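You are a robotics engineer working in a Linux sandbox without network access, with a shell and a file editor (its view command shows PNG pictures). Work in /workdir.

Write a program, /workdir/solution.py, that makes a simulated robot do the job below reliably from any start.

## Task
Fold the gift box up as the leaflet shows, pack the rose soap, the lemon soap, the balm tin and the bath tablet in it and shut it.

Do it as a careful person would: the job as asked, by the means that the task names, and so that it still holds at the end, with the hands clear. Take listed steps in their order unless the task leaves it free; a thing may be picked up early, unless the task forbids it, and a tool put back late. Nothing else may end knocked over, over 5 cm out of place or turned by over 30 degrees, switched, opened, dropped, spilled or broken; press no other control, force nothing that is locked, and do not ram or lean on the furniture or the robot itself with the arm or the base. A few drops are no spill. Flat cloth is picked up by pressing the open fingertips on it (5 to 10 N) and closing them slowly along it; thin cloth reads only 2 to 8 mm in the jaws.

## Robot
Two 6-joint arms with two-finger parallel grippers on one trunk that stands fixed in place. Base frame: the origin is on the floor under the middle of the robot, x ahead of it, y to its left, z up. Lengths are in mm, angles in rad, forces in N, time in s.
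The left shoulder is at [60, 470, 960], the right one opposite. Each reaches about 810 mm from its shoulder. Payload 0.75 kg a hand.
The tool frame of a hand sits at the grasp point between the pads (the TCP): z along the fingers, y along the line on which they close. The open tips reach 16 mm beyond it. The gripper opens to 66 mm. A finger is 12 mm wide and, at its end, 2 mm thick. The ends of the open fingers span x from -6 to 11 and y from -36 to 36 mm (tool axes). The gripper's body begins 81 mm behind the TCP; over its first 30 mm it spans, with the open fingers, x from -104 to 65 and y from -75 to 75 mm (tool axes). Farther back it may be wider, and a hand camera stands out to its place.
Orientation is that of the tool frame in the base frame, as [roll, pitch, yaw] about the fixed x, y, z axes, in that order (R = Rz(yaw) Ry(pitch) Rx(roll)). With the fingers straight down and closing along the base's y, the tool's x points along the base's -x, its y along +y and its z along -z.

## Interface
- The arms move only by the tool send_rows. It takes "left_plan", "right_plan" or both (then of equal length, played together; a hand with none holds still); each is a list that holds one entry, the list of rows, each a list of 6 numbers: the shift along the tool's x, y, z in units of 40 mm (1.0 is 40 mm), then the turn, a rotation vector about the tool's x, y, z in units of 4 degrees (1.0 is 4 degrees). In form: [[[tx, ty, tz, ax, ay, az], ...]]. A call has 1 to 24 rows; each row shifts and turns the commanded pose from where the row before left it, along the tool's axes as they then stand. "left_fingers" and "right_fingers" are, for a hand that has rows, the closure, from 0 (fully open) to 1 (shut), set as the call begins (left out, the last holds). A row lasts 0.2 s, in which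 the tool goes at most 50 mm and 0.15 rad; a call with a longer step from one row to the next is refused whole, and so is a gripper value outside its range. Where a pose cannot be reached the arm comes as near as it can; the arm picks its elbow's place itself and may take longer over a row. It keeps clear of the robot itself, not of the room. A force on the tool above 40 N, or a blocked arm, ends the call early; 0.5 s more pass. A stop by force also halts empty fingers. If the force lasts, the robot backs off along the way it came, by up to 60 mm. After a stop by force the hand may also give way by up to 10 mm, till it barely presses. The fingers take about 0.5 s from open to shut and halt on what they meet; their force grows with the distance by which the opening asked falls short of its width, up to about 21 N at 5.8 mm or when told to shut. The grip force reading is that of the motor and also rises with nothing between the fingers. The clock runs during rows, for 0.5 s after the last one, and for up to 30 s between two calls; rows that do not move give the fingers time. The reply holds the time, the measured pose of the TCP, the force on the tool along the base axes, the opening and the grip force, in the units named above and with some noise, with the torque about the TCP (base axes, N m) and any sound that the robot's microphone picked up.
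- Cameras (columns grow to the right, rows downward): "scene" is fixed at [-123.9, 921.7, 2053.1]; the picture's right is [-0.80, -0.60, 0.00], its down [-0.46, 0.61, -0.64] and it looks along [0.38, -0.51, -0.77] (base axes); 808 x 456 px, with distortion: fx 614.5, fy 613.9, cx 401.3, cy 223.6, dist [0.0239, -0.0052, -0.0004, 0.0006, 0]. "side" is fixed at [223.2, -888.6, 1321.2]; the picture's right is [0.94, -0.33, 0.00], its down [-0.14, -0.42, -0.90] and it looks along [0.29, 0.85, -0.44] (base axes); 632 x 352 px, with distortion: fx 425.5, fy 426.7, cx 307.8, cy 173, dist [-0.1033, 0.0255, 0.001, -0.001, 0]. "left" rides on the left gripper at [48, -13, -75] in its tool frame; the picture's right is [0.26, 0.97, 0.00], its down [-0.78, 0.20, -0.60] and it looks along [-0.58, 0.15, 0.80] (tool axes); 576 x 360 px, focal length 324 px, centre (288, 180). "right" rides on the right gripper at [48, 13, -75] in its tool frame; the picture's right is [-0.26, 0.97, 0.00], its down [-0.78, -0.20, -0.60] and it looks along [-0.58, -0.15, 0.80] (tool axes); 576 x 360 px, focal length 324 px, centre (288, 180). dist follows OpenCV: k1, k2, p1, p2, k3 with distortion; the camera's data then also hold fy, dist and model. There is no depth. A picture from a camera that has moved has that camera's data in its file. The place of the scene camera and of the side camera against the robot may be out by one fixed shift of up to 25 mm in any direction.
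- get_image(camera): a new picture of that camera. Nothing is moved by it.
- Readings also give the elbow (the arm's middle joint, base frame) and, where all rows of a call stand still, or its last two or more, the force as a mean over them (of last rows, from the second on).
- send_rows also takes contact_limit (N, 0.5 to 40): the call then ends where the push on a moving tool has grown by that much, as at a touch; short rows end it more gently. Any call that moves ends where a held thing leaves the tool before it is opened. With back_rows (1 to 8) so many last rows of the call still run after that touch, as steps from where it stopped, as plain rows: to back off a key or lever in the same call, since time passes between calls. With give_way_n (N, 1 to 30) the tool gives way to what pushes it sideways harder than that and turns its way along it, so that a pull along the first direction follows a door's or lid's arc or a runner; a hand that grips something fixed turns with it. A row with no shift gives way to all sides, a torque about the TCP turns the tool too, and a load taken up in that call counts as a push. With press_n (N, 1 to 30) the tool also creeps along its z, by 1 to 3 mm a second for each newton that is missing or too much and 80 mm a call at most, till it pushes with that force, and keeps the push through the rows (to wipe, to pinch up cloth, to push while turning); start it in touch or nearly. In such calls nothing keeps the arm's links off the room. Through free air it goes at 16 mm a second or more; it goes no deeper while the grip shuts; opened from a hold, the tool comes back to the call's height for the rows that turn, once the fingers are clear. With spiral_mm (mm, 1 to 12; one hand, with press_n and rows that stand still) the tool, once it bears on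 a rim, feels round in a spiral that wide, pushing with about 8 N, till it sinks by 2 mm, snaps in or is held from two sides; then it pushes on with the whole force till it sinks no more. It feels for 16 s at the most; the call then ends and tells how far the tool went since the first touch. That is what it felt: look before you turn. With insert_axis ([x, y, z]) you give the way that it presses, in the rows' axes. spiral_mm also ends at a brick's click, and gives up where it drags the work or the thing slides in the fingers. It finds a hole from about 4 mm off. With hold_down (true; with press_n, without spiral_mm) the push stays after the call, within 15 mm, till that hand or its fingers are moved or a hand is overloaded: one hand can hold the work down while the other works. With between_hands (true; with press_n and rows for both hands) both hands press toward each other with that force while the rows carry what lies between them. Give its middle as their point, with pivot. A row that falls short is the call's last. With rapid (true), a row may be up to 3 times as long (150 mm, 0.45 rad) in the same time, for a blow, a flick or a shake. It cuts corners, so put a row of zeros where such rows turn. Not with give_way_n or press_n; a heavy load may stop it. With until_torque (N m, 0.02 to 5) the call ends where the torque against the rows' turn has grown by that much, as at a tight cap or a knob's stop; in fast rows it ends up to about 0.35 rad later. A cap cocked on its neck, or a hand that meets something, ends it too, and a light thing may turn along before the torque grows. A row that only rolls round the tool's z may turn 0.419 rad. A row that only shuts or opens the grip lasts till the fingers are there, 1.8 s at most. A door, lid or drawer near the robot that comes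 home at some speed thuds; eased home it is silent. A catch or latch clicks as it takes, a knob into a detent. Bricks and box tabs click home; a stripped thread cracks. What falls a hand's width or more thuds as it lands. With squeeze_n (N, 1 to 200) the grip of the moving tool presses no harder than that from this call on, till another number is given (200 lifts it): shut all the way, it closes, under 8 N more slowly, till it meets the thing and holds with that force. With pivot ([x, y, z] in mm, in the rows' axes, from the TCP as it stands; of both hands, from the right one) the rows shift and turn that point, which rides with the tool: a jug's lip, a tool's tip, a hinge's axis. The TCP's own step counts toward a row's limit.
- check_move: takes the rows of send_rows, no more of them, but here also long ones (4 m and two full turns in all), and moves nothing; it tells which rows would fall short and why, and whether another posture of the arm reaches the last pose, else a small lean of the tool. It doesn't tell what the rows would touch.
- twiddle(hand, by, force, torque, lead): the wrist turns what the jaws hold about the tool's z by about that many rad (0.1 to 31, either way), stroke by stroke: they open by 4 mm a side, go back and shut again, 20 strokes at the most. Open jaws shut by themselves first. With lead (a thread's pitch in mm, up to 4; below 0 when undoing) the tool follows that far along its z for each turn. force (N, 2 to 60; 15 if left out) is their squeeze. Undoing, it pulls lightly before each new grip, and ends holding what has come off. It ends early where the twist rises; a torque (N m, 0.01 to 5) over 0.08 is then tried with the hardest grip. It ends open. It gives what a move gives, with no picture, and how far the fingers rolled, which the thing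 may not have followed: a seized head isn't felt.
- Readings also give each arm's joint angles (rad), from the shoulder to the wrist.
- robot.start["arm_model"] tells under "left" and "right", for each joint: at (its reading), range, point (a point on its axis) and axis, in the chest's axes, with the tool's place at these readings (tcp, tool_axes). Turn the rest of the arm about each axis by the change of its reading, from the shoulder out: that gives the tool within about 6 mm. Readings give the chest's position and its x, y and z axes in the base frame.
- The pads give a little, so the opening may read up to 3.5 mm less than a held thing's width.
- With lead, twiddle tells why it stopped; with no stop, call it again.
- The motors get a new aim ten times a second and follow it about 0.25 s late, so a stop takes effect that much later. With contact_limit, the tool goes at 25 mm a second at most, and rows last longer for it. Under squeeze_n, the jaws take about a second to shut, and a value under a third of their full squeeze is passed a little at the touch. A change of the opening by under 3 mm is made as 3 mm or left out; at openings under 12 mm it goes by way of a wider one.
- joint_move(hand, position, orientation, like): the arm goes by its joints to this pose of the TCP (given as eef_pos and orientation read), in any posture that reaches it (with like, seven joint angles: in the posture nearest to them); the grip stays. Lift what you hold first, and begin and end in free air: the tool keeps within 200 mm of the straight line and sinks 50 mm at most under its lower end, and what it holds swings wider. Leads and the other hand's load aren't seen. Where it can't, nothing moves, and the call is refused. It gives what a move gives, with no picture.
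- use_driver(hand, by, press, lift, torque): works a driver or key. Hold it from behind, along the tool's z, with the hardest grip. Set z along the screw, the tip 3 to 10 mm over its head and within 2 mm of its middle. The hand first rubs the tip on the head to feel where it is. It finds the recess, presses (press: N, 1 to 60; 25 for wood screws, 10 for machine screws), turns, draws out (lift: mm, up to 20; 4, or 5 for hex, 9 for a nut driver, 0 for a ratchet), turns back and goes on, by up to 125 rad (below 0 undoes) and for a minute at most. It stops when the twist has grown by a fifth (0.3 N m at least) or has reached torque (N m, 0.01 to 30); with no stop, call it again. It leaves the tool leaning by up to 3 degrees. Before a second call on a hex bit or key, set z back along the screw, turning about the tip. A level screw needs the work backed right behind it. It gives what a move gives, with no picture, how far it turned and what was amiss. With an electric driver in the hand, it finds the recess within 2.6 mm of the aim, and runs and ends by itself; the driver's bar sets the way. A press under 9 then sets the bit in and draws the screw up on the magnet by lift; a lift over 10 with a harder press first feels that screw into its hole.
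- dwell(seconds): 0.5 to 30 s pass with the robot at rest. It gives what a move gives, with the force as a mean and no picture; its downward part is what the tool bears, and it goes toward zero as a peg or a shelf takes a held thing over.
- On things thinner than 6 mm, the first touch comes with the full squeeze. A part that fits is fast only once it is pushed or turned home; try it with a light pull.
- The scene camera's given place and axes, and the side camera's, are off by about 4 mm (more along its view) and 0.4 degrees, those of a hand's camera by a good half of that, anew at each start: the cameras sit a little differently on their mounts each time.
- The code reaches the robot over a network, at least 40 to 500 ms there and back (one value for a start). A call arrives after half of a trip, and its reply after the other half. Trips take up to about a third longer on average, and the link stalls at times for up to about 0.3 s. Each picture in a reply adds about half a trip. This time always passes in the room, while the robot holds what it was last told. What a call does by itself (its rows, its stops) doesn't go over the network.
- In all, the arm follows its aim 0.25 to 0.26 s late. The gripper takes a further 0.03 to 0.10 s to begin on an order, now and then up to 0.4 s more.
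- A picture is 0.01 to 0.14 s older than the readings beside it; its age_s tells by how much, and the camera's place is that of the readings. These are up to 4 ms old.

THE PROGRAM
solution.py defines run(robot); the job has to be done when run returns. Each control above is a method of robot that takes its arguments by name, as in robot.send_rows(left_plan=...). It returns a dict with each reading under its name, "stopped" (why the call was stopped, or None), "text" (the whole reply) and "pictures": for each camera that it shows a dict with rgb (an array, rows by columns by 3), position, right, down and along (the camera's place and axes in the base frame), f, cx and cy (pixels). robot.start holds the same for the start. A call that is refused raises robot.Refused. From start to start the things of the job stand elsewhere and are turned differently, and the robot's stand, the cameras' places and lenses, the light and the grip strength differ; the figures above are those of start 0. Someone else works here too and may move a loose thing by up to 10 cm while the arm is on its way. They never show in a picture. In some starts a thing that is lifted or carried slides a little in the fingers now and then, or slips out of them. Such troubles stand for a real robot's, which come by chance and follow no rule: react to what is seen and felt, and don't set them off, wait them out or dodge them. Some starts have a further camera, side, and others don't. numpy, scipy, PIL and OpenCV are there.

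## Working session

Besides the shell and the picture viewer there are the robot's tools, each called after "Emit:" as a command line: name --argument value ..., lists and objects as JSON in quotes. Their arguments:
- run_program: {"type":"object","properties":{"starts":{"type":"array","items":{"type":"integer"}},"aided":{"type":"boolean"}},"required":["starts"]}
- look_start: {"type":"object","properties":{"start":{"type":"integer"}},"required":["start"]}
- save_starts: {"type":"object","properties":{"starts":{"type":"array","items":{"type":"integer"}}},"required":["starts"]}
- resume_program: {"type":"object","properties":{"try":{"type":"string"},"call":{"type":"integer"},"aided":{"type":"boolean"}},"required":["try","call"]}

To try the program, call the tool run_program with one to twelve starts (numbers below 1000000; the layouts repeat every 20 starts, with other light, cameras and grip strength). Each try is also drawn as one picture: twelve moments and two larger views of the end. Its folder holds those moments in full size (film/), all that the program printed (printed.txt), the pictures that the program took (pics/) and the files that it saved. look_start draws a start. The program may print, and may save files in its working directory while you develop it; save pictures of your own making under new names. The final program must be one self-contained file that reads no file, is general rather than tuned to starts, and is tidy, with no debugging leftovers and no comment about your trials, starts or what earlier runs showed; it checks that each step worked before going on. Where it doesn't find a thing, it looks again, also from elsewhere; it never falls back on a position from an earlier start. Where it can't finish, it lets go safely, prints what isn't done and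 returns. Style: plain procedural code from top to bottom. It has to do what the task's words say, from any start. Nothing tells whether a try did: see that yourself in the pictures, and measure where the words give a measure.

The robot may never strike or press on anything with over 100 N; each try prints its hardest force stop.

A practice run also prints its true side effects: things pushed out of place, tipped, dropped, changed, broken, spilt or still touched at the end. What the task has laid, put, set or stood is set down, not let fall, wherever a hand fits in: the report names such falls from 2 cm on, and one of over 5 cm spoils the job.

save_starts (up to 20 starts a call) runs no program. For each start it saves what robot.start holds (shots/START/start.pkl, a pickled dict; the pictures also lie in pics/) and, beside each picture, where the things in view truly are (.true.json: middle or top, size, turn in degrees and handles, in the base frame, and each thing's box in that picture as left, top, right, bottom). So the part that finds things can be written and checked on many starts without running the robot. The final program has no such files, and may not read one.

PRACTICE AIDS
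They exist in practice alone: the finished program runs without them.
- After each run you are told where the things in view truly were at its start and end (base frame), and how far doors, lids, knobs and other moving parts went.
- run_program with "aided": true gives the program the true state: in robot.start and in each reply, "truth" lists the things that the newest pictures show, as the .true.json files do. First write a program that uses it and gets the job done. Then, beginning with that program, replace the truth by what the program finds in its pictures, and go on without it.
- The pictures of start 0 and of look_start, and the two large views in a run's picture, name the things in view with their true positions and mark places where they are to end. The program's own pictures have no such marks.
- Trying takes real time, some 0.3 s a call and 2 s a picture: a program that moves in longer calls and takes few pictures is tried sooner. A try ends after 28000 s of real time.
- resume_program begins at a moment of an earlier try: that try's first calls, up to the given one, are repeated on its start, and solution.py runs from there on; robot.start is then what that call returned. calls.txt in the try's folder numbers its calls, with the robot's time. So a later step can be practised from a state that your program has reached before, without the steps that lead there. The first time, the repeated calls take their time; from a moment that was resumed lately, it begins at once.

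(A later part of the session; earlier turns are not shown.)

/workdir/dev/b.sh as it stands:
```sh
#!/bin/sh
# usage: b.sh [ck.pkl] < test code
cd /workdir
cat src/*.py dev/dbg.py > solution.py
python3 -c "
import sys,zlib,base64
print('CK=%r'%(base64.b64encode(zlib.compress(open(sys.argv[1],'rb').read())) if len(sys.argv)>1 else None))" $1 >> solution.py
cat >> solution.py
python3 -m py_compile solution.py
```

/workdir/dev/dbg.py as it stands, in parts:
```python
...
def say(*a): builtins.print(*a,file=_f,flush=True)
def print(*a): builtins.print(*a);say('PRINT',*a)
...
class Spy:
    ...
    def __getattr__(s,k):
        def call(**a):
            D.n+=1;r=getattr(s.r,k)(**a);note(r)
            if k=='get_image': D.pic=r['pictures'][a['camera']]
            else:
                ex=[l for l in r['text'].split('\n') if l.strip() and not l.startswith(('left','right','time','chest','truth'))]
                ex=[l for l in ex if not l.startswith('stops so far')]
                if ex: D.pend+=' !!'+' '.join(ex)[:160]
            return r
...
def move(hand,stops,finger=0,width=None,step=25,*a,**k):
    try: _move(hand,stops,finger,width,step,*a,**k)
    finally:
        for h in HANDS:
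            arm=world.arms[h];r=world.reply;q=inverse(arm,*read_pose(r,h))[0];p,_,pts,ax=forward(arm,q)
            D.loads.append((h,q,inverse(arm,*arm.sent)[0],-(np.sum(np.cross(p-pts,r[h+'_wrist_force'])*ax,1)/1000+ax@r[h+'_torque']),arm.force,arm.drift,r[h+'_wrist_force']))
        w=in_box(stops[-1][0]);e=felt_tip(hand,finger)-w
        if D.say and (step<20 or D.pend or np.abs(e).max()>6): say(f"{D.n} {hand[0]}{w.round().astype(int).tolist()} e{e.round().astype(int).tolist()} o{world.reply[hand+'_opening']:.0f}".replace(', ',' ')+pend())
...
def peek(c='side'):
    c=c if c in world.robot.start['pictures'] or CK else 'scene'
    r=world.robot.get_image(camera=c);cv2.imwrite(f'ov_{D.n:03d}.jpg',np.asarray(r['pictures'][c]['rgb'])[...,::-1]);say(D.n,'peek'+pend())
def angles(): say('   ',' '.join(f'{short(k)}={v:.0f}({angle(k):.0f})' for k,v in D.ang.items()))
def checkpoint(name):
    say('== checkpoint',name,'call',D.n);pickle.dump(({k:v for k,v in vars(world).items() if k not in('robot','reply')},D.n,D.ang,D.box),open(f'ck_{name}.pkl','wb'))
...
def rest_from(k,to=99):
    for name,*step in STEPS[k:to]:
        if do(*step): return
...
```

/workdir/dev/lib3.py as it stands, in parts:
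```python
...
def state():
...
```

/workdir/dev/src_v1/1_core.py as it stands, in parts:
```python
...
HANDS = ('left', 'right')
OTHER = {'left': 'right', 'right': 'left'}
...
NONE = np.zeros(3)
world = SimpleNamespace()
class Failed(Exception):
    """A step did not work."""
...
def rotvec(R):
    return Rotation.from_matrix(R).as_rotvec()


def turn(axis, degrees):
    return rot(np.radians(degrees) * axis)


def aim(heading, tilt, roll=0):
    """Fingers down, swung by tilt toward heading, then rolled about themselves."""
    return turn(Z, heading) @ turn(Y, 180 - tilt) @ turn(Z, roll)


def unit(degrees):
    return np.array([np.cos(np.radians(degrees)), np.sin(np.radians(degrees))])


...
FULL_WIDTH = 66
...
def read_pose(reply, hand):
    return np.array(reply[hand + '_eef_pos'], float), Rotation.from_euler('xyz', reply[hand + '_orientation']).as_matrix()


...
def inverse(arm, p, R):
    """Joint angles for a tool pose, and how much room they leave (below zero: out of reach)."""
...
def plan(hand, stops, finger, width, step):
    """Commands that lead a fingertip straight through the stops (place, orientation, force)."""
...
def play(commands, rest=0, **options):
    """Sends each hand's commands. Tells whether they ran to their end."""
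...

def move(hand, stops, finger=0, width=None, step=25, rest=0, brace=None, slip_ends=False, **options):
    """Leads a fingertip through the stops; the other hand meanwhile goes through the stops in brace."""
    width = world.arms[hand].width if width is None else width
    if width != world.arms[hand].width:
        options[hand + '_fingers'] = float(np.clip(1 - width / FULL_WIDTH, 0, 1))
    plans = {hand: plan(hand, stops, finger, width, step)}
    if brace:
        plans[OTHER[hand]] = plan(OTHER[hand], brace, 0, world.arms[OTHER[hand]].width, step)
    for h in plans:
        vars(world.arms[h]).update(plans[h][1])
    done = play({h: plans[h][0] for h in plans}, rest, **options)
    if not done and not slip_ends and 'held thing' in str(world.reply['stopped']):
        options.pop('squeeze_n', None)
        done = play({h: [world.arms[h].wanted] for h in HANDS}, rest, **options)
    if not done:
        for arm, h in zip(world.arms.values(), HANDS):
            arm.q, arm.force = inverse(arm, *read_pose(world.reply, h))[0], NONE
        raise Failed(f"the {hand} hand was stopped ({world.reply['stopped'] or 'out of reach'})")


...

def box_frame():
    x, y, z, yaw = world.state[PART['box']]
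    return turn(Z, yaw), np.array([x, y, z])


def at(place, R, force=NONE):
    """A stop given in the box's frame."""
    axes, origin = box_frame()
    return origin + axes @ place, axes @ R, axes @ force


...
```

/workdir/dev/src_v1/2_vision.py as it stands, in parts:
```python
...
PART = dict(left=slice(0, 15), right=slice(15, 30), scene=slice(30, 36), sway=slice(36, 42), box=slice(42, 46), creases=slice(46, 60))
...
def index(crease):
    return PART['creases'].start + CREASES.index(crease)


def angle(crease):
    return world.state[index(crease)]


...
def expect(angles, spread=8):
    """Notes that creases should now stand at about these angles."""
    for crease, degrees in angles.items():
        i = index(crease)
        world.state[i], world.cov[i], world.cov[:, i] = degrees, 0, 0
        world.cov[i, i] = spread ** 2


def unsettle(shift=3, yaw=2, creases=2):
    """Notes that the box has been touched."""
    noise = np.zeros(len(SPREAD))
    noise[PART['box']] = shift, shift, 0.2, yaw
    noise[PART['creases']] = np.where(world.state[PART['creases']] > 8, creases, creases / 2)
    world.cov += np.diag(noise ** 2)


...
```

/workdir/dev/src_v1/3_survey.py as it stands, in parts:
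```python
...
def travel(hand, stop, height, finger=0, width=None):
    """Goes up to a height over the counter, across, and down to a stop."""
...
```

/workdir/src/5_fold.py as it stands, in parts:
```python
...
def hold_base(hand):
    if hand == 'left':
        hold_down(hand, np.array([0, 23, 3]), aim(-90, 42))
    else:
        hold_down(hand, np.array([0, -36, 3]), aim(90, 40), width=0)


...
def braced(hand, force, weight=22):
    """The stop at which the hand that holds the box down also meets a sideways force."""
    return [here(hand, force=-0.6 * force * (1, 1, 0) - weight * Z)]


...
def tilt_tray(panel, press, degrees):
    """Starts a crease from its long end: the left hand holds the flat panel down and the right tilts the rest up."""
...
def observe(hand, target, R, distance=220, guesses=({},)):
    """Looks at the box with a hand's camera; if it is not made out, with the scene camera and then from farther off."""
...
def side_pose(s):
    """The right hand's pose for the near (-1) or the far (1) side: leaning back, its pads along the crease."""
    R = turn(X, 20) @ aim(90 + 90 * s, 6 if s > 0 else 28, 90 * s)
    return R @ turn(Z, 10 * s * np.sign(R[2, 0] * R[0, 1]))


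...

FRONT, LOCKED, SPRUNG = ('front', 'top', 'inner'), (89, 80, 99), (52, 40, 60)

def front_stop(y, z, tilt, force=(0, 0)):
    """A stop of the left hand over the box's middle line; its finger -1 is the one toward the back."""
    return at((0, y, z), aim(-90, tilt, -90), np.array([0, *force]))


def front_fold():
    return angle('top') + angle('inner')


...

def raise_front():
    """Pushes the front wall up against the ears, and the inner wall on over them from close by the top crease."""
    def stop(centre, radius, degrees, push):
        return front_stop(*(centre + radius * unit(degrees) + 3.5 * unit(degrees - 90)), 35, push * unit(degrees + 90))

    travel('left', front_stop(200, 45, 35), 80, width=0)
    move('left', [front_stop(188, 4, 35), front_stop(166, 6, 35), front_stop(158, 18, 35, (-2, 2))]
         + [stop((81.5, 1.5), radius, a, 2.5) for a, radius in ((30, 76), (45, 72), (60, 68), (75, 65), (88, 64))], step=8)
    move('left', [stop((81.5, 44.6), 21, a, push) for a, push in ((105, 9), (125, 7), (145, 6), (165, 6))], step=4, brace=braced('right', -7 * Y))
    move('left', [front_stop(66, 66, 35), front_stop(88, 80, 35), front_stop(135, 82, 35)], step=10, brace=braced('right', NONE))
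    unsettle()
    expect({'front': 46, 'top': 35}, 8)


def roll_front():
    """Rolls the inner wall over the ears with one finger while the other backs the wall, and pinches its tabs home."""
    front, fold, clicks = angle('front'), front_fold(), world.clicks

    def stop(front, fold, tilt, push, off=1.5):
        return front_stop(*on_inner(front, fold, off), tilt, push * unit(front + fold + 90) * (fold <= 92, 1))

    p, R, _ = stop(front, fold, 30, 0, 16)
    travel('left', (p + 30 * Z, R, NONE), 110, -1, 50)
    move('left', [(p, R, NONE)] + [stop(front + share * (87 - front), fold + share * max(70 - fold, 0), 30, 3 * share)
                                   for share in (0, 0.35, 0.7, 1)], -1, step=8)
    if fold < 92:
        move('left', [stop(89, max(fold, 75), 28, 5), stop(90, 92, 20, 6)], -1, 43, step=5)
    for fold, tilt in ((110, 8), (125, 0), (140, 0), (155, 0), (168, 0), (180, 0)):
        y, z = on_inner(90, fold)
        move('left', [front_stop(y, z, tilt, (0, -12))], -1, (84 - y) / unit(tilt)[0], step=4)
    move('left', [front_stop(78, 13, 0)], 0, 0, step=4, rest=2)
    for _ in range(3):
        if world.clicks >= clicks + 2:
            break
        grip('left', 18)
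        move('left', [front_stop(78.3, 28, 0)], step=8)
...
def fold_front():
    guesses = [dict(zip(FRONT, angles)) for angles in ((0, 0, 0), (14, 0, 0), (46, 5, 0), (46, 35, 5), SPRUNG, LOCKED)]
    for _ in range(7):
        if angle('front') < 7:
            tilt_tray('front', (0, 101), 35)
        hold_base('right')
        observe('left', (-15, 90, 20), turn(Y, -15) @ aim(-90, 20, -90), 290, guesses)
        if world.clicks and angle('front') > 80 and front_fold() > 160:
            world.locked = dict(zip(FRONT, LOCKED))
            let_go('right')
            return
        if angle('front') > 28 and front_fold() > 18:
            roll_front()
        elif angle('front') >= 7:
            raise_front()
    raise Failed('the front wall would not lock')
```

View /workdir/runs/094_start11/film.png

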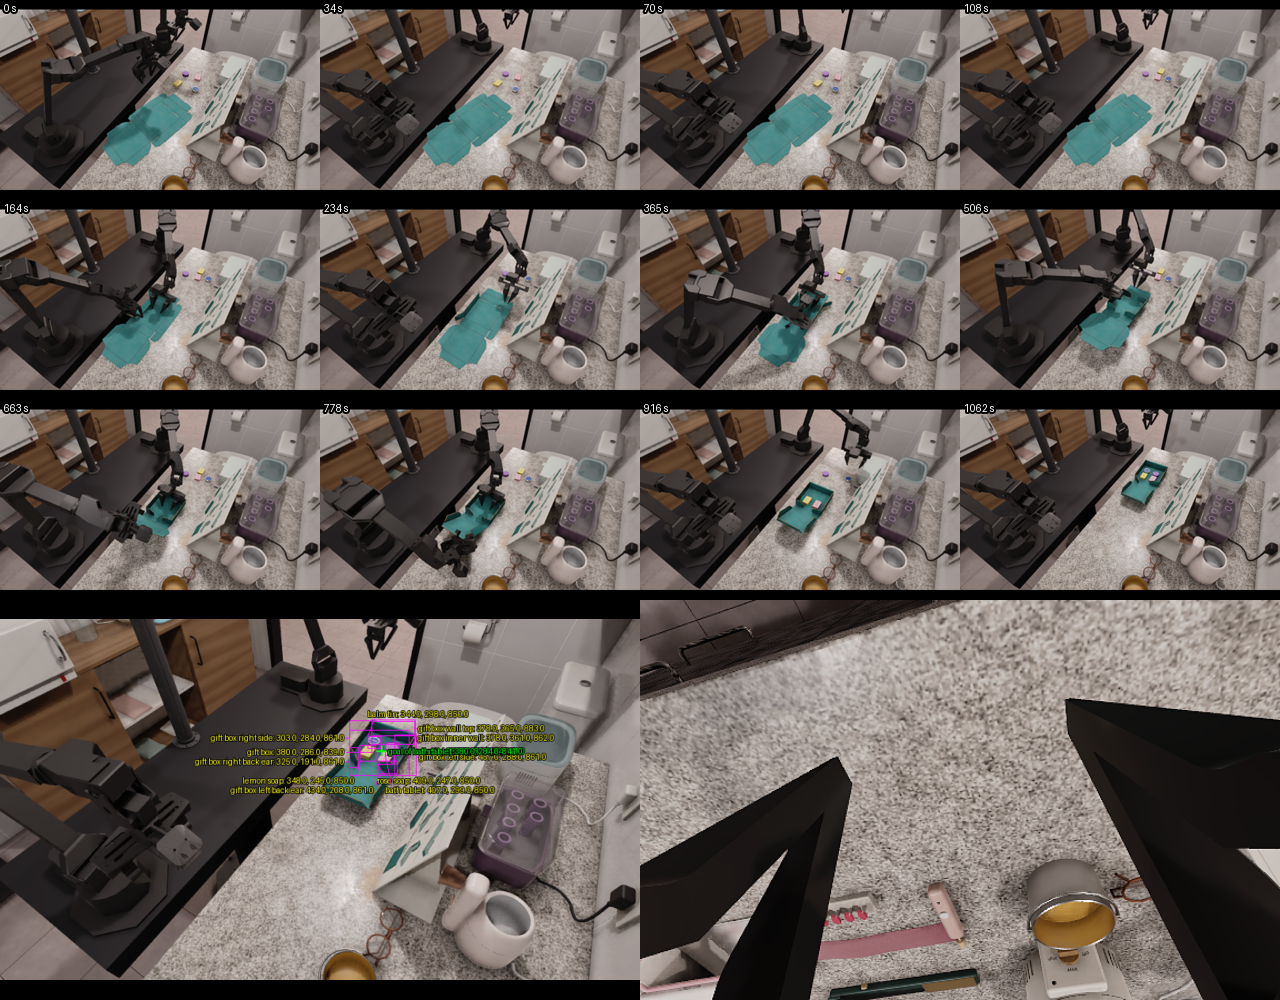

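```bash
cd /workdir; sed -n '/^## 10@/,$p' runs/094_start11/out.txt | grep -v -E "grip l|^--.pick" | cut -c1-170 | tail -42; sed -n 104,108p runs/094_start4/calls.txt | cut -c1-300; grep -m3 -i "reach" runs/094_start4/printed.txt
```

```text
329 l[0 78 22] e[1 0 -1] o8 box(390,44 y0 t6)
333 LOOK left n1 hits106 0.69 m0.00 s[-25] [391.1  37.8 839.8   0.4] 
335 LOOK left n1 hits155 0.78 m0.01 s[-29] [391.   38.3 839.5   0.4] 
339 l[41 302 3] e[1 0 0] o56
346 LOOK left n1 hits152 0.77 m0.03 s[-69] [390.5  38.6 839.4   0.4] 
349 l[43 237 4] e[-1 0 0] o56
355 LOOK left n1 hits154 0.79 m0.06 s[-104] [390.4  38.6 839.2   0.4] 
359 l[106 252 3] e[1 0 0] o61
365 LOOK left n1 hits149 0.79 m0.07 s[-132] [389.   40.2 839.1   1.6] 
368 l[-32 228 3] e[0 0 1] o62
374 LOOK left n1 hits151 0.77 m0.08 s[-126] [389.3  40.9 839.    1.2] 
## 11@374:pppp
== checkpoint 12 call 374
375 l[-111 392 231] e[2 2 0] o66 lid=7 fw=92
377 LOOK right n5 hits313 1.17 m0.06 s[226, 146, -303] [387.7  41.4 839.1   1.1] 
380 l[0 71 52] e[0 0 1] o50
382 r[0 -202 48] e[32 -47 0] o50 box(403,70 y5 t0) flap=54 top=84 inner=95 nfe=91 ffe=91 lid=19
384 r[0 -16 92] e[-5 3 -5] o50 box(388,216 y1 t0) flap=53 nbe=70 back=11 lid=31 inner=91 box(380,286 y2 t0) lid=28 back=6 nbe=51
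385 r[0 -16 92] e[-4 2 -7] o50
386 l[-8 160 99] e[0 0 1] o50 top=88
-- tuck_lid
388 l[0 13 143] e[-1 -1 1] o66 lid=26
389 l[0 37 107] e[3 2 -3] o66
390 r[0 -86 34] e[0 3 1] o50 lid=8
391 l[0 39 103] e[1 1 -3] o66
393 l[0 27 98] e[-9 -8 -3] o46
394 l[0 16 93] e[-20 -19 -4] o46
395 l[0 22 76] e[-19 -20 -2] o46
396 l[0 26 60] e[-18 -19 2] o46
397 l[0 26 58] e[0 1 -6] o46
398 l[0 27 54] e[-2 3 -7] o46
399 l[0 20 116] e[1 1 0] o46
403 LOOK left n4 hits140 0.49 m0.01 s[-142, -166, -572] [383.5  37.8 839.1  -0.9] nbe=87/52 back=93/6 lid=84/8 flap=89/52 top=80/88
-- press_lid
405 l[0 70 46] e[-7 4 -15] o50
406 l[-7 74 101] e[-1 0 1] o50
408 LOOK left n4 hits144 0.50 m0.01 s[-122, -129, -548] [383.   40.8 839.1  -1. ] nbe=87/52 back=90/6 lid=87/8 flap=89/52 top=80/88
## 12@408:UP
== checkpoint 13 call 408
410 l[-120 387 231] e[0 0 -1] o66 nfe=90 ffe=90
PRINT The box is folded, packed and shut.
## END t1061 back 6 lid 8 flap 53 {'nbe': 51, 'back': 6, 'fbe': 86, 'inner': 91, 'top': 88, 'flap': 53, 'lid': 8}
104 249.2 s get_image
105 252.0 s send_rows
106 253.5 s send_rows
107 254.5 s joint_move
108 255.7 s send_rows
Stopped, since the right hand was stopped (out of reach). Not done: the near side, the far side, the back ears, the front ears, the front wall, the back wall, the near wing, the far wing, the flap, packing, shutting
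```

```bash
cd /workdir; sed -n '/^## 5@/,$p' runs/094_start19/out.txt | cut -c1-170 | head -75; grep -n "def trusted" -A60 src/2_vision.py
```

```text
## 5@196:EE
== checkpoint 6 call 196
-- tilt_tray front 35
197 r[2 -26 79] e[2 0 -1] o0
200 l[0 93 10] e[-1 1 -2] o14
202 LOOK right n1 hits210 0.81 m0.02 s[138] [385.5 -39.3 839.5  -1.3] top=-5/0
204 r[-80 -35 23] e[1 0 -1] o44
205 grip r 0->1.7 box(390,-39 y-1 t0) near=89
206 r[-80 -27 50] e[3 4 4] o2 box(390,-36 y-2 t16) front=16
207 l[0 92 78] e[-3 0 1] o14
208 r[-80 -35 23] e[4 3 3] o2 box(390,-38 y-2 t2) front=12
209 grip r 44->44.2 box(390,-38 y-2 t0) near=84
213 r[0 -28 10] e[4 -1 -1] o0
215 LOOK left n6 hits241 0.77 m0.02 s[167, 167, -54] [387.9 -41.2 839.4  -1.4] 
-- raise_front
218 l[0 87 65] e[-3 -2 0] o0 box(389,-40 y-2 t0) inner=5 top=7 front=76 nfe=87 ffe=87 far=83 front=83
219 l[0 62 53] e[-12 -7 0] o0 inner=12 top=60 front=92 nfe=102 ffe=102 near=82
220 l[0 135 82] e[0 1 -1] o0 inner=2 top=28 front=48 nfe=84 ffe=84
222 LOOK left n6 hits273 0.90 m0.02 s[202, 55, 28] [387.2 -42.4 839.5  -1.9] far=86/82 front=44/48 top=33/28
-- roll_front
224 l[0 50 62] e[-2 3 -5] o50 top=56 inner=8 front=92 nfe=102 ffe=102
225 l[0 44 46] e[1 4 1] o43 top=52 inner=39
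226 l[0 45 35] e[-5 6 -19] o40 inner=79 front=87 top=66 nfe=89 ffe=89 far=87 near=87
227 l[0 49 28] e[-8 3 -21] o36 inner=82 top=64
228 l[0 54 22] e[-9 2 -19] o30 inner=91
229 l[0 60 17] e[-9 -1 -15] o24 inner=97 top=62
233 l[0 67 15] e[-9 2 -12] o17 front=90 inner=111 !!stopped in row 2 (left hand): the held thing left the tool; the commanded pose is now the measured one box(388,-38 y-3
234 l[0 73 14] e[-8 0 -12] o14 inner=117
235 l[0 78 13] e[-8 2 -10] o8 inner=120
236 grip l 18->17.5 inner=113 top=54
237 l[0 78 28] e[-3 -2 -2] o18 top=49 inner=107
238 grip l 0->10.6 top=51 inner=121
239 l[0 78 12] e[-8 1 -10] o9 inner=119 top=60
240 grip l 0->8.6
241 l[0 78 12] e[-8 1 -10] o9
242 grip l 18->18.8 inner=114 top=56
243 l[0 78 28] e[-3 -2 -1] o17 top=49 inner=110
244 grip l 0->10.2 top=52 inner=121
245 l[0 78 12] e[-8 1 -10] o9 inner=119 top=60
246 grip l 0->8.6
247 l[0 78 12] e[-8 1 -10] o9
248 grip l 18->18.5 inner=116 top=56
249 l[0 78 28] e[-3 -3 0] o18 top=48 inner=108
250 grip l 0->10.9 inner=121
251 l[0 78 12] e[-9 0 -10] o9 inner=120 top=60
252 grip l 0->8.2
253 l[0 78 12] e[-9 1 -10] o8
254 grip l 30->30.4 inner=108 top=52
255 l[0 78 80] e[2 0 1] o30 inner=72 top=34 front=52 far=84 ffe=84 nfe=85 near=84
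257 LOOK left n6 hits185 0.79 m0.01 s[115, -7, -20] [386.7 -42.4 839.2  -3. ] inner=63/72 top=43/34
-- roll_front
259 l[0 47 40] e[0 0 0] o50 top=36 inner=78 front=82 ffe=110 nfe=112 far=89 near=90
260 l[0 45 35] e[-4 11 -24] o39 front=65 inner=72 top=33 nfe=85 ffe=86 far=84 near=84
261 l[0 49 28] e[-4 9 -20] o36 front=72 inner=77 top=30
262 l[0 54 22] e[-4 8 -15] o34 front=70 inner=94 top=16
263 l[0 60 17] e[-4 2 -11] o34 front=68
264 l[0 67 15] e[-3 -3 -9] o34 front=66 top=18
265 l[0 73 14] e[-3 -9 -7] o34
266 l[0 78 13] e[-3 3 -6] o34
267 grip l 18->33.7
268 l[0 78 28] e[-3 0 -13] o34 box(387,-40 y-4 t3) top=15 back=3
269 grip l 0->34.6 inner=84 top=18
270 l[0 78 12] e[-3 13 -9] o32 box(387,-40 y-4 t0) front=50 top=36 inner=79 nfe=83 ffe=82 back=0
271 grip l 0->32.0
272 l[0 78 12] e[-2 11 -7] o32 front=54 top=30
273 grip l 18->32.0
274 l[0 78 28] e[-2 1 -7] o32 box(387,-40 y-4 t4) front=64 top=14 nfe=85 ffe=84 back=4 far=83
275 grip l 0->15.8 box(387,-41 y-4 t0) top=7 front=80 inner=34 ffe=88 nfe=88 back=0 near=82
276 l[0 78 12] e[-4 3 -10] o5 front=83 top=1 inner=27
277 grip l 0->2.6 front=85 top=-3
278 l[0 78 12] e[-4 2 -10] o3
279 grip l 18->18.5 front=72 top=10 inner=45 ffe=86
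280 l[0 78 28] e[2 4 0] o18 top=7 front=76 inner=40
281 grip l 0->2.6 top=-9 front=88 inner=22 ffe=89 nfe=89
282 l[0 78 12] e[-3 3 -10] o4 front=83 top=-0 inner=28
305:def trusted(result):
306-    return result.hits > 30 and result.share > 0.45
307-
308-
309-def look(name, guesses=({},), reach=16):
310-    """Takes a picture and learns from it, trying each guess at the creases. Returns None if the card is not made out."""
311-    shot, priors = take_picture(name), []
312-    expect(world.locked, 1)
313-    for guess in guesses:
314-        priors.append(world.state.copy())
315-        priors[-1][[index(crease) for crease in guess]] = list(guess.values())
316-    result = max((fit(shot, prior, world.cov, reach) for prior in priors), key=lambda result: result.score)
317-    if not trusted(result) or result.missing > 0.1:
318-        cov = world.cov.copy()
319-        cov[PART['box'], PART['box']] += np.diag([50, 50, 0, 15]) ** 2
320-        again = max((fit(shot, prior, cov, 25, search(shot, prior, 140, range(-40, 41, 4))) for prior in priors),
321-                    key=lambda result: result.score)
322-        result = again if again.score > result.score + 15 else result
323-    if not trusted(result):
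324-        return None
325-    world.state, world.cov, world.panel_hits = result.state, result.cov, result.panel_hits
326-    shot.camera = camera_pose(shot, world.state)
327-    forget_sway()
328-    return shot
329-
330-
331-def calibrate_mount(hand, shots):
332-    """Learns how the camera sits on the hand from where the open fingertips show."""
333-    arm = world.arms[hand]
334-    light = np.minimum(np.max([shot.light for shot in shots], 0), 130)
335-    shifts = np.mgrid[-26:26:0.5, -26:26:0.5].reshape(2, -1).T
336-
337-    def corners(state):
338-        error = state[PART[hand]]
339-        camera = arm.camera_place + error[9:12], rot(error[12:]) @ arm.camera_axes
340-        return project(shots[0], camera, FINGER_CORNER * [(1, -1, 1), (1, 1, 1)]).ravel()
341-
342-    expected, J = jacobian(corners, world.state, [hand])
343-    offsets = []
344-    for finger, corner in zip((-1, 1), expected.reshape(2, 2)):
345-        outline, score = corner + FINGER_OUTLINE[finger * SIDE[hand]] * (SIDE[hand], 1), 0
346-        for a, b in zip(outline, outline[1:]):
347-            normal = finger * np.array([a[1] - b[1], b[0] - a[0]]) / np.linalg.norm(b - a)
348-            path = shifts[:, None] + a + np.linspace(0.1, 0.9, 10)[:, None] * (b - a)
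349-            score = score + np.sum(sample(light, path + 1.2 * normal) - sample(light, path - 1.2 * normal), 1)
350-        offsets.extend(shifts[np.argmax(score)])
351-    spread = J @ world.cov @ J.T + 0.8 ** 2 * np.eye(4)
352-    if offsets @ np.linalg.solve(spread, offsets) < 30:
353-        gain = world.cov @ J.T @ np.linalg.inv(spread)
354-        world.state, world.cov = world.state + gain @ offsets, world.cov - gain @ J @ world.cov
355-
356-
```

```bash
cd /workdir; for r in 094_start11 093_start0; do sed -n '/^-- raise_front/,/^## 6@/p' runs/$r/out.txt | cut -c1-130 | grep -v LOOK; done; sed -n '/^PANELS/,/^[A-Z_]* = /p' src/2_vision.py | head -50; sed -n 1,12p src/2_vision.py
```

```text
-- raise_front
214 l[0 87 65] e[0 -3 4] o0 box(380,-35 y-1 t0) inner=6 top=7 front=76 front=82
215 l[0 62 53] e[-9 -8 2] o0 inner=12 top=56 front=90 nfe=95 ffe=96
216 l[0 135 82] e[1 -1 2] o0 inner=1 top=27 front=47 nfe=89 ffe=88
-- roll_front
220 l[0 50 62] e[-1 1 -2] o50 top=54 inner=8 front=91 nfe=98 ffe=96
221 l[0 44 46] e[0 4 -1] o42 top=60 inner=32 ffe=99 nfe=103
222 l[0 45 35] e[-1 4 -16] o40 top=76 inner=62 nfe=93 ffe=93 near=88 far=88
223 l[0 49 28] e[-3 4 -15] o36 front=88 top=85 nfe=89 ffe=89
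224 l[0 54 22] e[-4 2 -15] o30 inner=65 top=90
225 l[0 60 17] e[-4 -1 -11] o24 inner=69
226 l[0 67 15] e[-4 -2 -8] o18 inner=88 top=79
230 l[0 73 14] e[-6 2 -12] o11 box(379,-33 y-1 t0) inner=103 front=90 top=76 !!stopped in row 2 (left hand): the held thing left t
231 l[0 78 13] e[-6 2 -10] o8 back=1
232 grip l 18->18.2
233 l[0 78 28] e[0 0 0] o18
234 grip l 0->8.7
235 l[0 78 12] e[3 1 7] o9 top=82 inner=99 !!heard: click, click
236 grip l 0->8.5
238 grip l 30->30.3
242 r[-4 -27 79] e[1 0 2] o0
## 6@242:tRO
-- raise_front
217 l[0 87 65] e[-2 -4 3] o0 box(402,-41 y-2 t0) inner=6 top=7 front=78 front=84
218 l[0 62 53] e[-10 -9 0] o0 inner=12 top=61 front=91 nfe=99 ffe=99
219 l[0 135 82] e[0 -1 2] o0 inner=2 top=29 front=48 nfe=89 ffe=88
-- roll_front
223 l[0 50 62] e[-1 0 -3] o50 top=56 inner=8 front=91 nfe=97 ffe=97
224 l[0 44 46] e[0 3 -1] o42 top=60 inner=32 nfe=99 ffe=99
225 l[0 45 35] e[-3 6 -18] o40 inner=62 front=90 top=80 nfe=92 ffe=92 far=88 near=88
226 l[0 49 28] e[-5 3 -17] o36 inner=64 front=88 top=85 nfe=89 ffe=89
227 l[0 54 22] e[-7 2 -18] o31 inner=69
228 l[0 60 17] e[-7 0 -15] o22 inner=76 top=87
232 l[0 67 15] e[-7 -1 -12] o17 inner=93 top=76 !!stopped in row 2 (left hand): the held thing left the tool; the commanded pose i
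233 l[0 73 14] e[-7 -2 -12] o11 front=90 inner=107 top=70
234 l[0 78 13] e[-6 0 -7] o9 inner=110
235 grip l 18->18.4 inner=100
236 l[0 78 28] e[-3 -4 -2] o19 top=65 inner=92 front=88
237 grip l 0->8.6 top=67 inner=113 front=90
238 l[0 78 12] e[-6 -1 -11] o9 inner=99 top=82 !!heard: click, click
239 grip l 0->9.0
240 l[0 78 12] e[-6 -1 -10] o9
241 grip l 30->29.9
245 r[-1 -28 78] e[0 -1 1] o0
## 6@245:tRO
PANELS = blank_panels()
CREASES = list(PANELS)[1:]
# ---------------------------------------------------------------- the card

HALF_CARD = 1.5


def mirrored(points):
    return points + [(-x, y) for x, y in reversed(points)]


def blank_panels():
    """Each panel of the flat blank: its parent, a point and the axis of its crease, and its outline."""
    panels = {
```

```bash
cd /workdir; python3 - <<'E'
p='dev/dbg.py';s=open(p).read()
s=s.replace("if l.strip() and not l.startswith(('left','right','time','chest','truth'))]","if l.strip() and ('reach' in l or not l.startswith(('left','right','time','chest','truth')))]")
open(p,'w').write(s)
p='src/5_fold.py';s=open(p).read()
old=s[s.index("def raise_front():"):s.index("def roll_front():")]
new='''def raise_front():
    """Pushes the front wall up against the ears, then overbends the top crease by pressing close beside it."""
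    def stop(centre, radius, degrees, push):
        return front_stop(*(centre + radius * unit(degrees) + 3.5 * unit(degrees - 90)), 35, push * unit(degrees + 90))

    def beside_top(front, degrees, push):
        return stop((81.5, 1.5) + 43.1 * unit(front), np.interp(degrees, (100, 170), (17, 14)), degrees, push)

    travel('left', front_stop(200, 45, 35), 80, width=0)
    move('left', [front_stop(188, 4, 35), front_stop(166, 6, 35), front_stop(158, 18, 35, (-2, 2))]
         + [stop((81.5, 1.5), radius, a, 2.5) for a, radius in ((30, 76), (45, 70), (60, 65), (75, 62), (88, 60))], step=8)
    for way in ((91, 105, 11), (91, 125, 12), (91, 145, 13), (91, 165, 15), (88, 178, 17), (75, 176, 18), (60, 168, 18), (45, 159, 18), (30, 150, 18)):
        move('left', [beside_top(*way)], step=4, brace=braced('right', way[2] * unit(way[1] + 90)[0] * Y))
    move('left', [beside_top(40, 120, 0), front_stop(135, 82, 35)], step=8, brace=braced('right', NONE))
    unsettle()
    expect({'front': 44, 'top': 55}, 8)


'''
s=s.replace(old,new);open(p,'w').write(s)
E
sh dev/b.sh runs/094_start19/ck_6.pkl <<'E'
def test(robot):
    tilt_tray('front', (0, 101), 35);hold_base('right');observe('left', (-15, 90, 20), turn(Y, -15) @ aim(-90, 20, -90), 290);checkpoint('a')
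    raise_front();observe('left', (-15, 90, 20), turn(Y, -15) @ aim(-90, 20, -90), 290);checkpoint('b')
    roll_front();angles()
E
```

```text
(no output)
```

Emit:
resume_program --try "094_start19" --call 196 --aided true

```text
start 19: the program ran to its end; ended at 542 s after 51 calls; force stops 1, the hardest at 40 N; side effects: none; picture: runs/095_start19/film.png
truly, at the start (base frame, mm): gift box middle [434.0, -258.0, 839.0], turned 164.0 degrees; rose soap middle [497.0, 76.0, 847.0], turned -85.0 degrees; gift box inside top [434.0, -259.0, 841.0], turned 164.0 degrees; lemon soap middle [409.0, -16.0, 847.0], turned -78.0 degrees; balm tin middle [485.0, -11.0, 847.0], turned -6.0 degrees; bath tablet middle [422.0, 79.0, 847.0], turned 20.0 degrees; gift box right side middle [340.0, -231.0, 839.0], turned to 0.0 degrees (shut 90.0, open 0.0); gift box right front ear middle [369.0, -130.0, 839.0], turned to -0.0 degrees (shut 90.0, open 0.0); gift box right back ear middle [312.0, -330.0, 839.0], turned to 0.0 degrees (shut 90.0, open 0.0); gift box front wall middle [462.0, -158.0, 839.0], turned to -0.0 degrees (shut 90.0, open 0.0); gift box wall top middle [469.0, -134.0, 839.0], turned to 0.0 degrees (shut 90.0, open 0.0); gift box inner wall middle [476.0, -111.0, 839.0], turned to 0.0 degrees (shut 90.0, open 0.0); gift box back wall middle [406.0, -357.0, 839.0], turned to -0.0 degrees (shut 90.0, open 0.0); gift box right lid wing middle [294.0, -430.0, 839.0], turned to 0.0 degrees (shut 90.0, open 0.0); gift box left side middle [529.0, -285.0, 839.0], turned to 0.0 degrees (shut 90.0, open 0.0); gift box left front ear middle [557.0, -183.0, 839.0], turned to -0.0 degrees (shut 90.0, open 0.0)
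truly, at the end (base frame, mm): gift box middle [391.0, -40.0, 839.0], turned 178.0 degrees; rose soap middle [481.0, 295.0, 847.0], turned -90.0 degrees; gift box inside top [391.0, -41.0, 841.0], turned 178.0 degrees; lemon soap middle [349.0, 290.0, 847.0], turned -90.0 degrees; balm tin middle [413.0, 294.0, 847.0], turned -27.0 degrees; bath tablet middle [545.0, 295.0, 847.0], turned 21.0 degrees; gift box wall top middle [394.0, 39.0, 883.0], turned to 83.9 degrees (shut 90.0, open 0.0); gift box right back ear middle [335.0, -118.0, 861.0], turned to 85.3 degrees (shut 90.0, open 0.0); gift box left back ear middle [439.0, -121.0, 861.0], turned to 86.7 degrees (shut 90.0, open 0.0); gift box back wall middle [386.0, -143.0, 840.0], turned to 0.1 degrees (shut 90.0, open 0.0); gift box inner wall middle [394.0, 35.0, 862.0], turned to 95.1 degrees (shut 90.0, open 0.0); gift box front wall middle [394.0, 42.0, 861.0], turned to 89.3 degrees (shut 90.0, open 0.0); gift box right side middle [314.0, -37.0, 861.0], turned to 89.7 degrees (shut 90.0, open 0.0); gift box left side middle [467.0, -43.0, 861.0], turned to 89.8 degrees (shut 90.0, open 0.0); gift box left front ear middle [443.0, 37.0, 861.0], turned to 89.5 degrees (shut 90.0, open 0.0); gift box right front ear middle [345.0, 41.0, 861.0], turned to 89.5 degrees (shut 90.0, open 0.0)
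truly, parts that move: gift box right side turns from 90 (shut) to 0 (open) degrees: 0 at the start, 0 to 157.5 on the way, 89.7 at the end; gift box right front ear turns from 90 (shut) to 0 (open) degrees: -0 at the start, -67.9 to 163.6 on the way, 89.5 at the end; gift box right back ear turns from 90 (shut) to 0 (open) degrees: 0 at the start, -62.9 to 165.6 on the way, 85.3 at the end; gift box front wall turns from 90 (shut) to 0 (open) degrees: -0 at the start, -0 to 95.5 on the way, 89.3 at the end; gift box wall top turns from 90 (shut) to 0 (open) degrees: 0 at the start, -0.1 to 120.5 on the way, 83.9 at the end; gift box inner wall turns from 90 (shut) to 0 (open) degrees: 0 at the start, 0 to 97.1 on the way, 95.1 at the end; gift box back wall turns from 90 (shut) to 0 (open) degrees: -0 at the start, -1.3 to 4.2 on the way, 0.1 at the end; gift box right lid wing turns from 90 (shut) to 0 (open) degrees: 0 at the start, 0 to 0.1 on the way, 0.1 at the end
```

```bash
cd /workdir; d=$(ls -d runs/* | tail -1); echo $d; sed -n '/checkpoint a/,$p' $d/out.txt | cut -c1-150
```

```text
runs/095_start19
== checkpoint a call 215
-- raise_front
218 l[0 87 61] e[-2 -2 1] o0 inner=4 top=6 front=77 nfe=87 ffe=87 far=83 box(389,-40 y-2 t0) front=84
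219 l[0 80 62] e[-11 -11 1] o0 inner=10 top=16 front=94 nfe=125 ffe=121 near=82
220 l[0 74 60] e[-11 -12 0] o0 top=28 front=96 nfe=140 ffe=124 far=78
221 l[0 70 56] e[-11 -12 -2] o0 top=50 nfe=120 ffe=109 near=80
222 l[0 68 52] e[-11 -11 -1] o0 top=62 front=93 nfe=112 ffe=112 far=81
223 l[0 69 49] e[-11 -8 -5] o0 top=92 front=86 nfe=109 ffe=109 far=92 near=92
224 l[0 79 48] e[-11 -3 -3] o0 top=99 inner=8 front=68 nfe=88 ffe=88 far=90 near=90
225 l[0 90 45] e[-11 -1 -5] o0 top=108 inner=6 front=48
226 l[0 100 40] e[-10 0 -8] o0 top=117 front=29 nfe=86 ffe=86
227 l[0 108 34] e[-10 -5 -4] o0 top=120 front=22
228 l[0 135 82] e[1 1 -1] o0 inner=2 top=65 far=84 near=84 front=38 ffe=84
230 LOOK left n1 hits258 0.81 m0.02 s[181] [388.1 -42.6 839.2  -1.8] 
== checkpoint b call 230
-- roll_front
232 l[0 50 62] e[-2 0 -4] o50 top=79 front=80 nfe=92 ffe=92
233 l[0 44 46] e[-2 2 -6] o43 top=96 inner=8 front=84 nfe=99 ffe=99 far=91 near=91
234 l[0 45 35] e[-2 2 1] o39 top=93 inner=17
235 l[0 49 28] e[-4 3 -16] o36 inner=48 front=88 top=98 nfe=90 ffe=90
236 l[0 54 22] e[-7 3 -19] o30 inner=57
237 l[0 60 17] e[-7 -2 -14] o25 inner=60
238 l[0 67 15] e[-7 -1 -12] o18 inner=91 top=77
242 l[0 73 14] e[-6 -1 -11] o11 inner=97 top=82 !!heard: click, click stopped in row 2 (left hand): the held thing left the tool; the commanded pose i
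243 l[0 78 13] e[-5 0 -9] o8
246 grip l 30->30.4 box(391,-40 y-2 t0) inner=95 top=84 !!stopped in row 1 (right hand): the force on the tool passed its limit at 40 N (the readings 
    near=91(83) nbe=85(88) nfe=90(83) far=91(86) front=88(89) back=-0(0) fbe=87(87) ffe=90(83) inner=95(99) top=84(80)
```

```bash
cd /workdir; cat > dev/forces.py <<'E'
import pickle,sys,numpy as np,glob
for d in sys.argv[1:]:
    L=pickle.load(open(d+'/loads.pkl','rb'));o=[]
    for h in ('left','right'):
        a=np.array([(np.linalg.norm(x[4]),np.linalg.norm(x[6]),x[6][2]) for x in L if x[0]==h]);b=a[a[:,0]>21.5];z=a[a[:,0]<0.1]
        if len(b): o.append(f'{h[0]} hold n{len(b)} read {np.percentile(b[:,1],[5,50,95,100]).round()} free {np.percentile(z[:,1],[50,95]).round() if len(z) else 0}')
    print(d,*o)
E
python3 dev/forces.py runs/093_start* runs/094_start* runs/095*; tail -3 runs/095_start19/out.txt | cut -c1-400; python3 - <<'E'
import pickle,numpy as np
L=pickle.load(open('/workdir/runs/095_start19/loads.pkl','rb'))
for x in L[-44:]:
    if x[0]=='right': print(x[4].round(),np.round(x[6]),end=' | ')
E
```

```text
runs/093_start0 l hold n85 read [22. 24. 26. 27.] free [2. 8.] r hold n47 read [21. 23. 24. 25.] free [2. 5.]
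runs/093_start4
runs/094_start11 l hold n87 read [18. 22. 24. 28.] free [2. 7.] r hold n47 read [21. 23. 24. 25.] free [2. 5.]
runs/094_start19 l hold n82 read [23. 24. 28. 39.] free [ 3. 12.] r hold n360 read [ 1. 23. 27. 36.] free [2. 5.]
runs/094_start4 l hold n9 read [21. 23. 24. 24.] free [2. 8.]
runs/095_start19 r hold n26 read [20. 24. 26. 27.] free [3. 6.]
243 l[0 78 13] e[-5 0 -9] o8
246 grip l 30->30.4 box(391,-40 y-2 t0) inner=95 top=84 !!stopped in row 1 (right hand): the force on the tool passed its limit at 40 N (the readings are from after the stop); the commanded pose is now the measured one
    near=91(83) nbe=85(88) nfe=90(83) far=91(86) front=88(89) back=-0(0) fbe=87(87) ffe=90(83) inner=95(99) top=84(80)
[  0.   6. -22.] [ 4. -4. 22.] | [  0.   6. -22.] [ 3. -4. 21.] | [  0.   4. -22.] [ 3. -2. 22.] | [  0.   2. -22.] [ 4.  1. 20.] | [  0.   0. -22.] [ 2.  5. 19.] | [  0.   1. -22.] [ 3.  3. 20.] | [  0.   2. -22.] [ 1. -2. 24.] | [  0.   4. -22.] [ 1. -3. 25.] | [  0.   5. -22.] [ 0. -6. 24.] | [  0.   0. -22.] [-2. -0. 25.] | [  0.   0. -22.] [-1. -1. 25.] | [  0.   0. -22.] [-1. -1. 26.] | [  0.   0. -22.] [-1. -1. 25.] | [  0.   0. -22.] [-1.  1. 25.] | [  0.   0. -22.] [ 0.  1. 24.] | [  0.   0. -22.] [-0.  0. 27.] | [  0.   0. -22.] [-1.  0. 25.] | [  0.   0. -22.] [ 0.  0. 26.] | [  0.   0. -22.] [-1.  0. 25.] | [  0.   0. -22.] [ 2.  5. 19.] | [  0.   0. -22.] [ 2.  1. 26.] | [  0.   0. -22.] [-1. -2. -1.] | 
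```

```bash
cd /workdir; python3 - <<'E'
p='src/5_fold.py';s=open(p).read()
s=s.replace("""    for way in ((91, 105, 11), (91, 125, 12), (91, 145, 13), (91, 165, 15), (88, 178, 17), (75, 176, 18), (60, 168, 18), (45, 159, 18), (30, 150, 18)):
        move('left', [beside_top(*way)], step=4, brace=braced('right', way[2] * unit(way[1] + 90)[0] * Y))
""","""    for way, push in ((((91, 105, 9), (91, 125, 11), (91, 145, 13)), 9), (((91, 165, 15), (88, 178, 17), (75, 176, 18)), 2),
                      (((60, 168, 18), (45, 159, 18), (32, 151, 17)), 6)):
        move('left', [beside_top(*a) for a in way], step=3, rest=1, brace=braced('right', -push * Y))
""")
s=s.replace("expect({'front': 44, 'top': 55}, 8)","expect({'front': 40, 'top': 62}, 8)")
s=s.replace("""    if fold < 92:
        move('left', [stop(89, max(fold, 75), 28, 5), stop(90, 92, 20, 6)], -1, 43, step=5)
""","""    move('left', [stop(89, max(fold, 75), 28, 5), stop(90, max(fold, 92), 20, 6)], -1, 43, step=5, rest=1)
""")
s=s.replace("FRONT, LOCKED, SPRUNG = ('front', 'top', 'inner'), (89, 80, 99), (52, 40, 60)","FRONT, LOCKED, SPRUNG = ('front', 'top', 'inner'), (89, 84, 95), (46, 60, 50)")
s=s.replace("(46, 5, 0), (46, 35, 5), SPRUNG","(46, 5, 0), (46, 32, 2), (40, 62, 2), SPRUNG")
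s=s.replace("    for _ in range(7):\n        if angle('front') < 7:","    for attempt in range(7):\n        if angle('front') < 7:")
s=s.replace("world.locked = dict(zip(FRONT, LOCKED))","world.locked = dict(zip(FRONT, LOCKED)) | dict.fromkeys(('near', 'far', 'near front ear', 'far front ear'), 89)")
s=s.replace("if angle('front') > 28 and front_fold() > 18:","if angle('front') > 25 and front_fold() > 52 - 5 * attempt:")
open(p,'w').write(s)
p='src/1_core.py';s=open(p).read()
old=s[s.index("def move(hand"):s.index("def box_frame")]
new='''def perform(commands, rest, slip_ends=False, **options):
    """Plays commands, going on where the robot only stopped because card shifted in the fingers."""
    done = play(commands, rest, **options)
    if not done and not slip_ends and 'held thing' in str(world.reply['stopped']):
        options.pop('squeeze_n', None)
        done = play({hand: [world.arms[hand].wanted] for hand in HANDS}, rest, **options)
    if not done:
        for hand, arm in world.arms.items():
            arm.q, arm.force = inverse(arm, *read_pose(world.reply, hand))[0], NONE
        raise Failed(f"a hand was stopped ({world.reply['stopped'] or 'out of reach'})")


def fingers(hand, width):
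    return {hand + '_fingers': float(np.clip(1 - width / FULL_WIDTH, 0, 1))}


def move(hand, stops, finger=0, width=None, step=25, rest=0, brace=None, **options):
    """Leads a fingertip through the stops; the other hand meanwhile goes through the stops in brace."""
    width = world.arms[hand].width if width is None else width
    if width != world.arms[hand].width:
        options |= fingers(hand, width)
    plans = {hand: plan(hand, stops, finger, width, step)}
    if brace:
        plans[OTHER[hand]] = plan(OTHER[hand], brace, 0, world.arms[OTHER[hand]].width, step)
    for h in plans:
        vars(world.arms[h]).update(plans[h][1])
    perform({h: plans[h][0] for h in plans}, rest, **options)


def grip(hand, width, rest=3, **options):
    """Sets the opening with the arm at rest and returns what it reads."""
    world.arms[hand].width = width
    perform({hand: []}, rest, **fingers(hand, width), **options)
    return world.reply[hand + '_opening']


'''
s=s.replace(old,new);open(p,'w').write(s)
E
sh dev/b.sh runs/094_start4/ck_2.pkl <<'E'
def test(robot):
    D.tries=1;rest_from(2,3);peek('scene')
E
```

```text
(no output)
```

Emit:
resume_program --try "094_start4" --call 67 --aided true

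```text
start 4: the program ran to its end; ended at 265 s after 46 calls; force stops 0; side effects: none; picture: runs/096_start4/film.png
truly, at the start (base frame, mm): gift box middle [335.0, -254.0, 839.0], turned -169.0 degrees; rose soap middle [393.0, 54.0, 847.0], turned -87.0 degrees; gift box inside top [335.0, -255.0, 841.0], turned -169.0 degrees; lemon soap middle [304.0, -17.0, 847.0], turned -83.0 degrees; balm tin middle [404.0, -11.0, 847.0], turned 5.0 degrees; bath tablet middle [320.0, 83.0, 847.0], turned -5.0 degrees; gift box inner wall middle [307.0, -104.0, 839.0], turned to 0.0 degrees (shut 90.0, open 0.0); gift box front wall middle [316.0, -152.0, 839.0], turned to -0.0 degrees (shut 90.0, open 0.0); gift box wall top middle [311.0, -128.0, 839.0], turned to 0.0 degrees (shut 90.0, open 0.0); gift box right front ear middle [219.0, -168.0, 839.0], turned to -0.0 degrees (shut 90.0, open 0.0); gift box right side middle [238.0, -272.0, 839.0], turned to 0.0 degrees (shut 90.0, open 0.0); gift box left front ear middle [412.0, -132.0, 839.0], turned to -0.0 degrees (shut 90.0, open 0.0); UV steriliser start button middle [493.0, 150.0, 868.0], slid to -0.0 (shut 0.0, open 2.0); gift box left side middle [431.0, -236.0, 839.0], turned to 0.0 degrees (shut 90.0, open 0.0); gift box back wall middle [354.0, -355.0, 839.0], turned to -0.0 degrees (shut 90.0, open 0.0); gift box right back ear middle [258.0, -373.0, 839.0], turned to 0.0 degrees (shut 90.0, open 0.0)
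truly, at the end (base frame, mm): gift box middle [290.0, -100.0, 840.0], turned 179.0 degrees; rose soap middle [379.0, 289.0, 847.0], turned -90.0 degrees; gift box inside top [290.0, -101.0, 841.0], turned 179.0 degrees; lemon soap middle [249.0, 287.0, 847.0], turned -89.0 degrees; balm tin middle [314.0, 289.0, 847.0], turned -12.0 degrees; bath tablet middle [443.0, 290.0, 847.0], turned -7.0 degrees; gift box right back ear middle [191.0, -201.0, 840.0], turned to 0.0 degrees (shut 90.0, open 0.0); gift box right side middle [192.0, -99.0, 840.0], turned to 0.0 degrees (shut 90.0, open 0.0); gift box back wall middle [289.0, -203.0, 840.0], turned to 0.0 degrees (shut 90.0, open 0.0); gift box right lid wing middle [200.0, -303.0, 840.0], turned to 0.1 degrees (shut 90.0, open 0.0); gift box lid middle [288.0, -301.0, 840.0], turned to -0.0 degrees (shut 90.0, open 0.0); gift box right front ear middle [194.0, 7.0, 840.0], turned to 0.0 degrees (shut 90.0, open 0.0); gift box front wall middle [291.0, 4.0, 840.0], turned to 0.0 degrees (shut 90.0, open 0.0); gift box left back ear middle [387.0, -203.0, 840.0], turned to 0.0 degrees (shut 90.0, open 0.0); gift box left side middle [389.0, -101.0, 840.0], turned to 0.0 degrees (shut 90.0, open 0.0); gift box wall top middle [292.0, 28.0, 840.0], turned to -0.0 degrees (shut 90.0, open 0.0)
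truly, parts that move: gift box inner wall turns from 90 (shut) to 0 (open) degrees: 0 at the start, 0 to 0 on the way, 0 at the end; gift box front wall turns from 90 (shut) to 0 (open) degrees: -0 at the start, -0 to -0 on the way, 0 at the end; gift box wall top turns from 90 (shut) to 0 (open) degrees: 0 at the start, 0 to 0 on the way, -0 at the end; gift box right front ear turns from 90 (shut) to 0 (open) degrees: -0 at the start, -0 to -0 on the way, 0 at the end; gift box right side turns from 90 (shut) to 0 (open) degrees: 0 at the start, 0 to 0 on the way, 0 at the end; gift box left front ear turns from 90 (shut) to 0 (open) degrees: -0 at the start, -0 to -0 on the way, 0 at the end; UV steriliser start button slides from 0 (shut) to 2 (open) mm: -0 at the start, -0 to -0 on the way, -0 at the end; gift box left side turns from 90 (shut) to 0 (open) degrees: 0 at the start, 0 to 0 on the way, 0 at the end
```

```bash
cd /workdir; d=$(ls -d runs/* | tail -1); echo $d; cat $d/out.txt | cut -c1-330; ls $d
```

```text
runs/096_start4
68 l[2 140 26] e[-1 0 0] o50 box(335,-254 y11 t0)
69 l[2 140 6] e[-2 0 -2] o50
71 r[11 -201 6] e[0 -2 0] o50
72 r[-41 -70 6] e[-3 4 -1] o50 box(310,-172 y5 t0)
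73 l[8 151 71] e[3 -1 1] o50
74 r[7 -198 75] e[0 0 -1] o50
77 LOOK right n2 hits234 0.71 m0.00 s[119, -129] [ 304.8 -171.5  838.1    5.1] 
80 l[4 140 6] e[-1 1 -2] o50
82 r[10 -197 6] e[0 1 0] o50
83 r[-20 -124 6] e[-3 4 -1] o49 box(297,-115 y1 t0)
84 l[10 152 74] e[2 -1 1] o50
85 r[7 -193 75] e[1 1 -1] o50
88 LOOK right n1 hits264 0.77 m0.00 s[145] [ 291.7 -114.6  837.9    1.6] 
91 l[5 140 6] e[-1 1 -2] o50
93 r[9 -194 6] e[0 1 0] o50
94 r[-2 -180 6] e[-8 4 0] o50 box(291,-101 y-1 t0)
95 l[6 150 74] e[2 -1 2] o50
96 r[1 -190 75] e[-1 2 1] o50
99 LOOK right n1 hits266 0.78 m0.00 s[155] [ 285.3 -100.4  837.9   -0.2] 
102 l[15 15 10] e[0 1 -2] o50
104 LOOK right n4 hits224 0.68 m0.00 s[142, 106, -169] [ 285.6 -102.2  837.9    0.1] 
-- bend_side near -1
FAILED a hand was stopped (out of reach)
107 r[-48 -62 15] e[-81 -5 -17] o50 !!right hand out of reach, approached as far as the arm can: row 4 (row 4: the arm would meet the robot's body; short by 4.0 mm and 0.0 rad)
109 l[14 45 78] e[3 -1 3] o50
FAILED a hand was stopped (out of reach)
112 r[-107 -66 11] e[0 0 0] o50 !!right hand out of reach, approached as far as the arm can: row 1 (row 1: the arm would meet the robot's body; short by 4.0 mm and 0.017 rad)
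## 2@112:S<107:a hand was stopped (out of reach)><112:a hand was stopped (out of reach)>
== checkpoint 3 call 112
113 peek
calls.txt
ck_3.pkl
film
film.png
loads.pkl
out.txt
ov_077.jpg
ov_088.jpg
ov_099.jpg
ov_104.jpg
ov_113.jpg
pics
printed.txt
shots.pkl
solution.py
sum.txt
```

```bash
cd /workdir; sh dev/b.sh runs/094_start4/ck_2.pkl <<'E'
def test(robot):
    world.state[PART['box']]=292,-100,838,0
    arm=world.arms['right']
    for w in (50,20):
      grip('right',w)
      for name,R in (('pose',side_pose(-1)),('t15',turn(X,20)@aim(0,15,-90))):
        for z in (-14,0,14,30):
            finger=np.sign(-R[0,1]);keep=arm.sent
            cs=plan('right',[at((-70,-62,z),R)],finger,w,1000)[0][-1:]
            p,Rc=cs[0];p0,R0=arm.sent
            rows=[[*(R0.T@(p-p0)/40),*(np.degrees(rotvec(R0.T@Rc))/4)]]+[[*(Rc.T@(-5*X)/40),0,0,0]]*22
            r=robot.check_move(right_plan=[[[float(v) for v in row] for row in rows]]);D.pend=''
            say(w,name,z,finger,r['text'][:150].replace('\n',' '))
E
```

```text
(no output)
```

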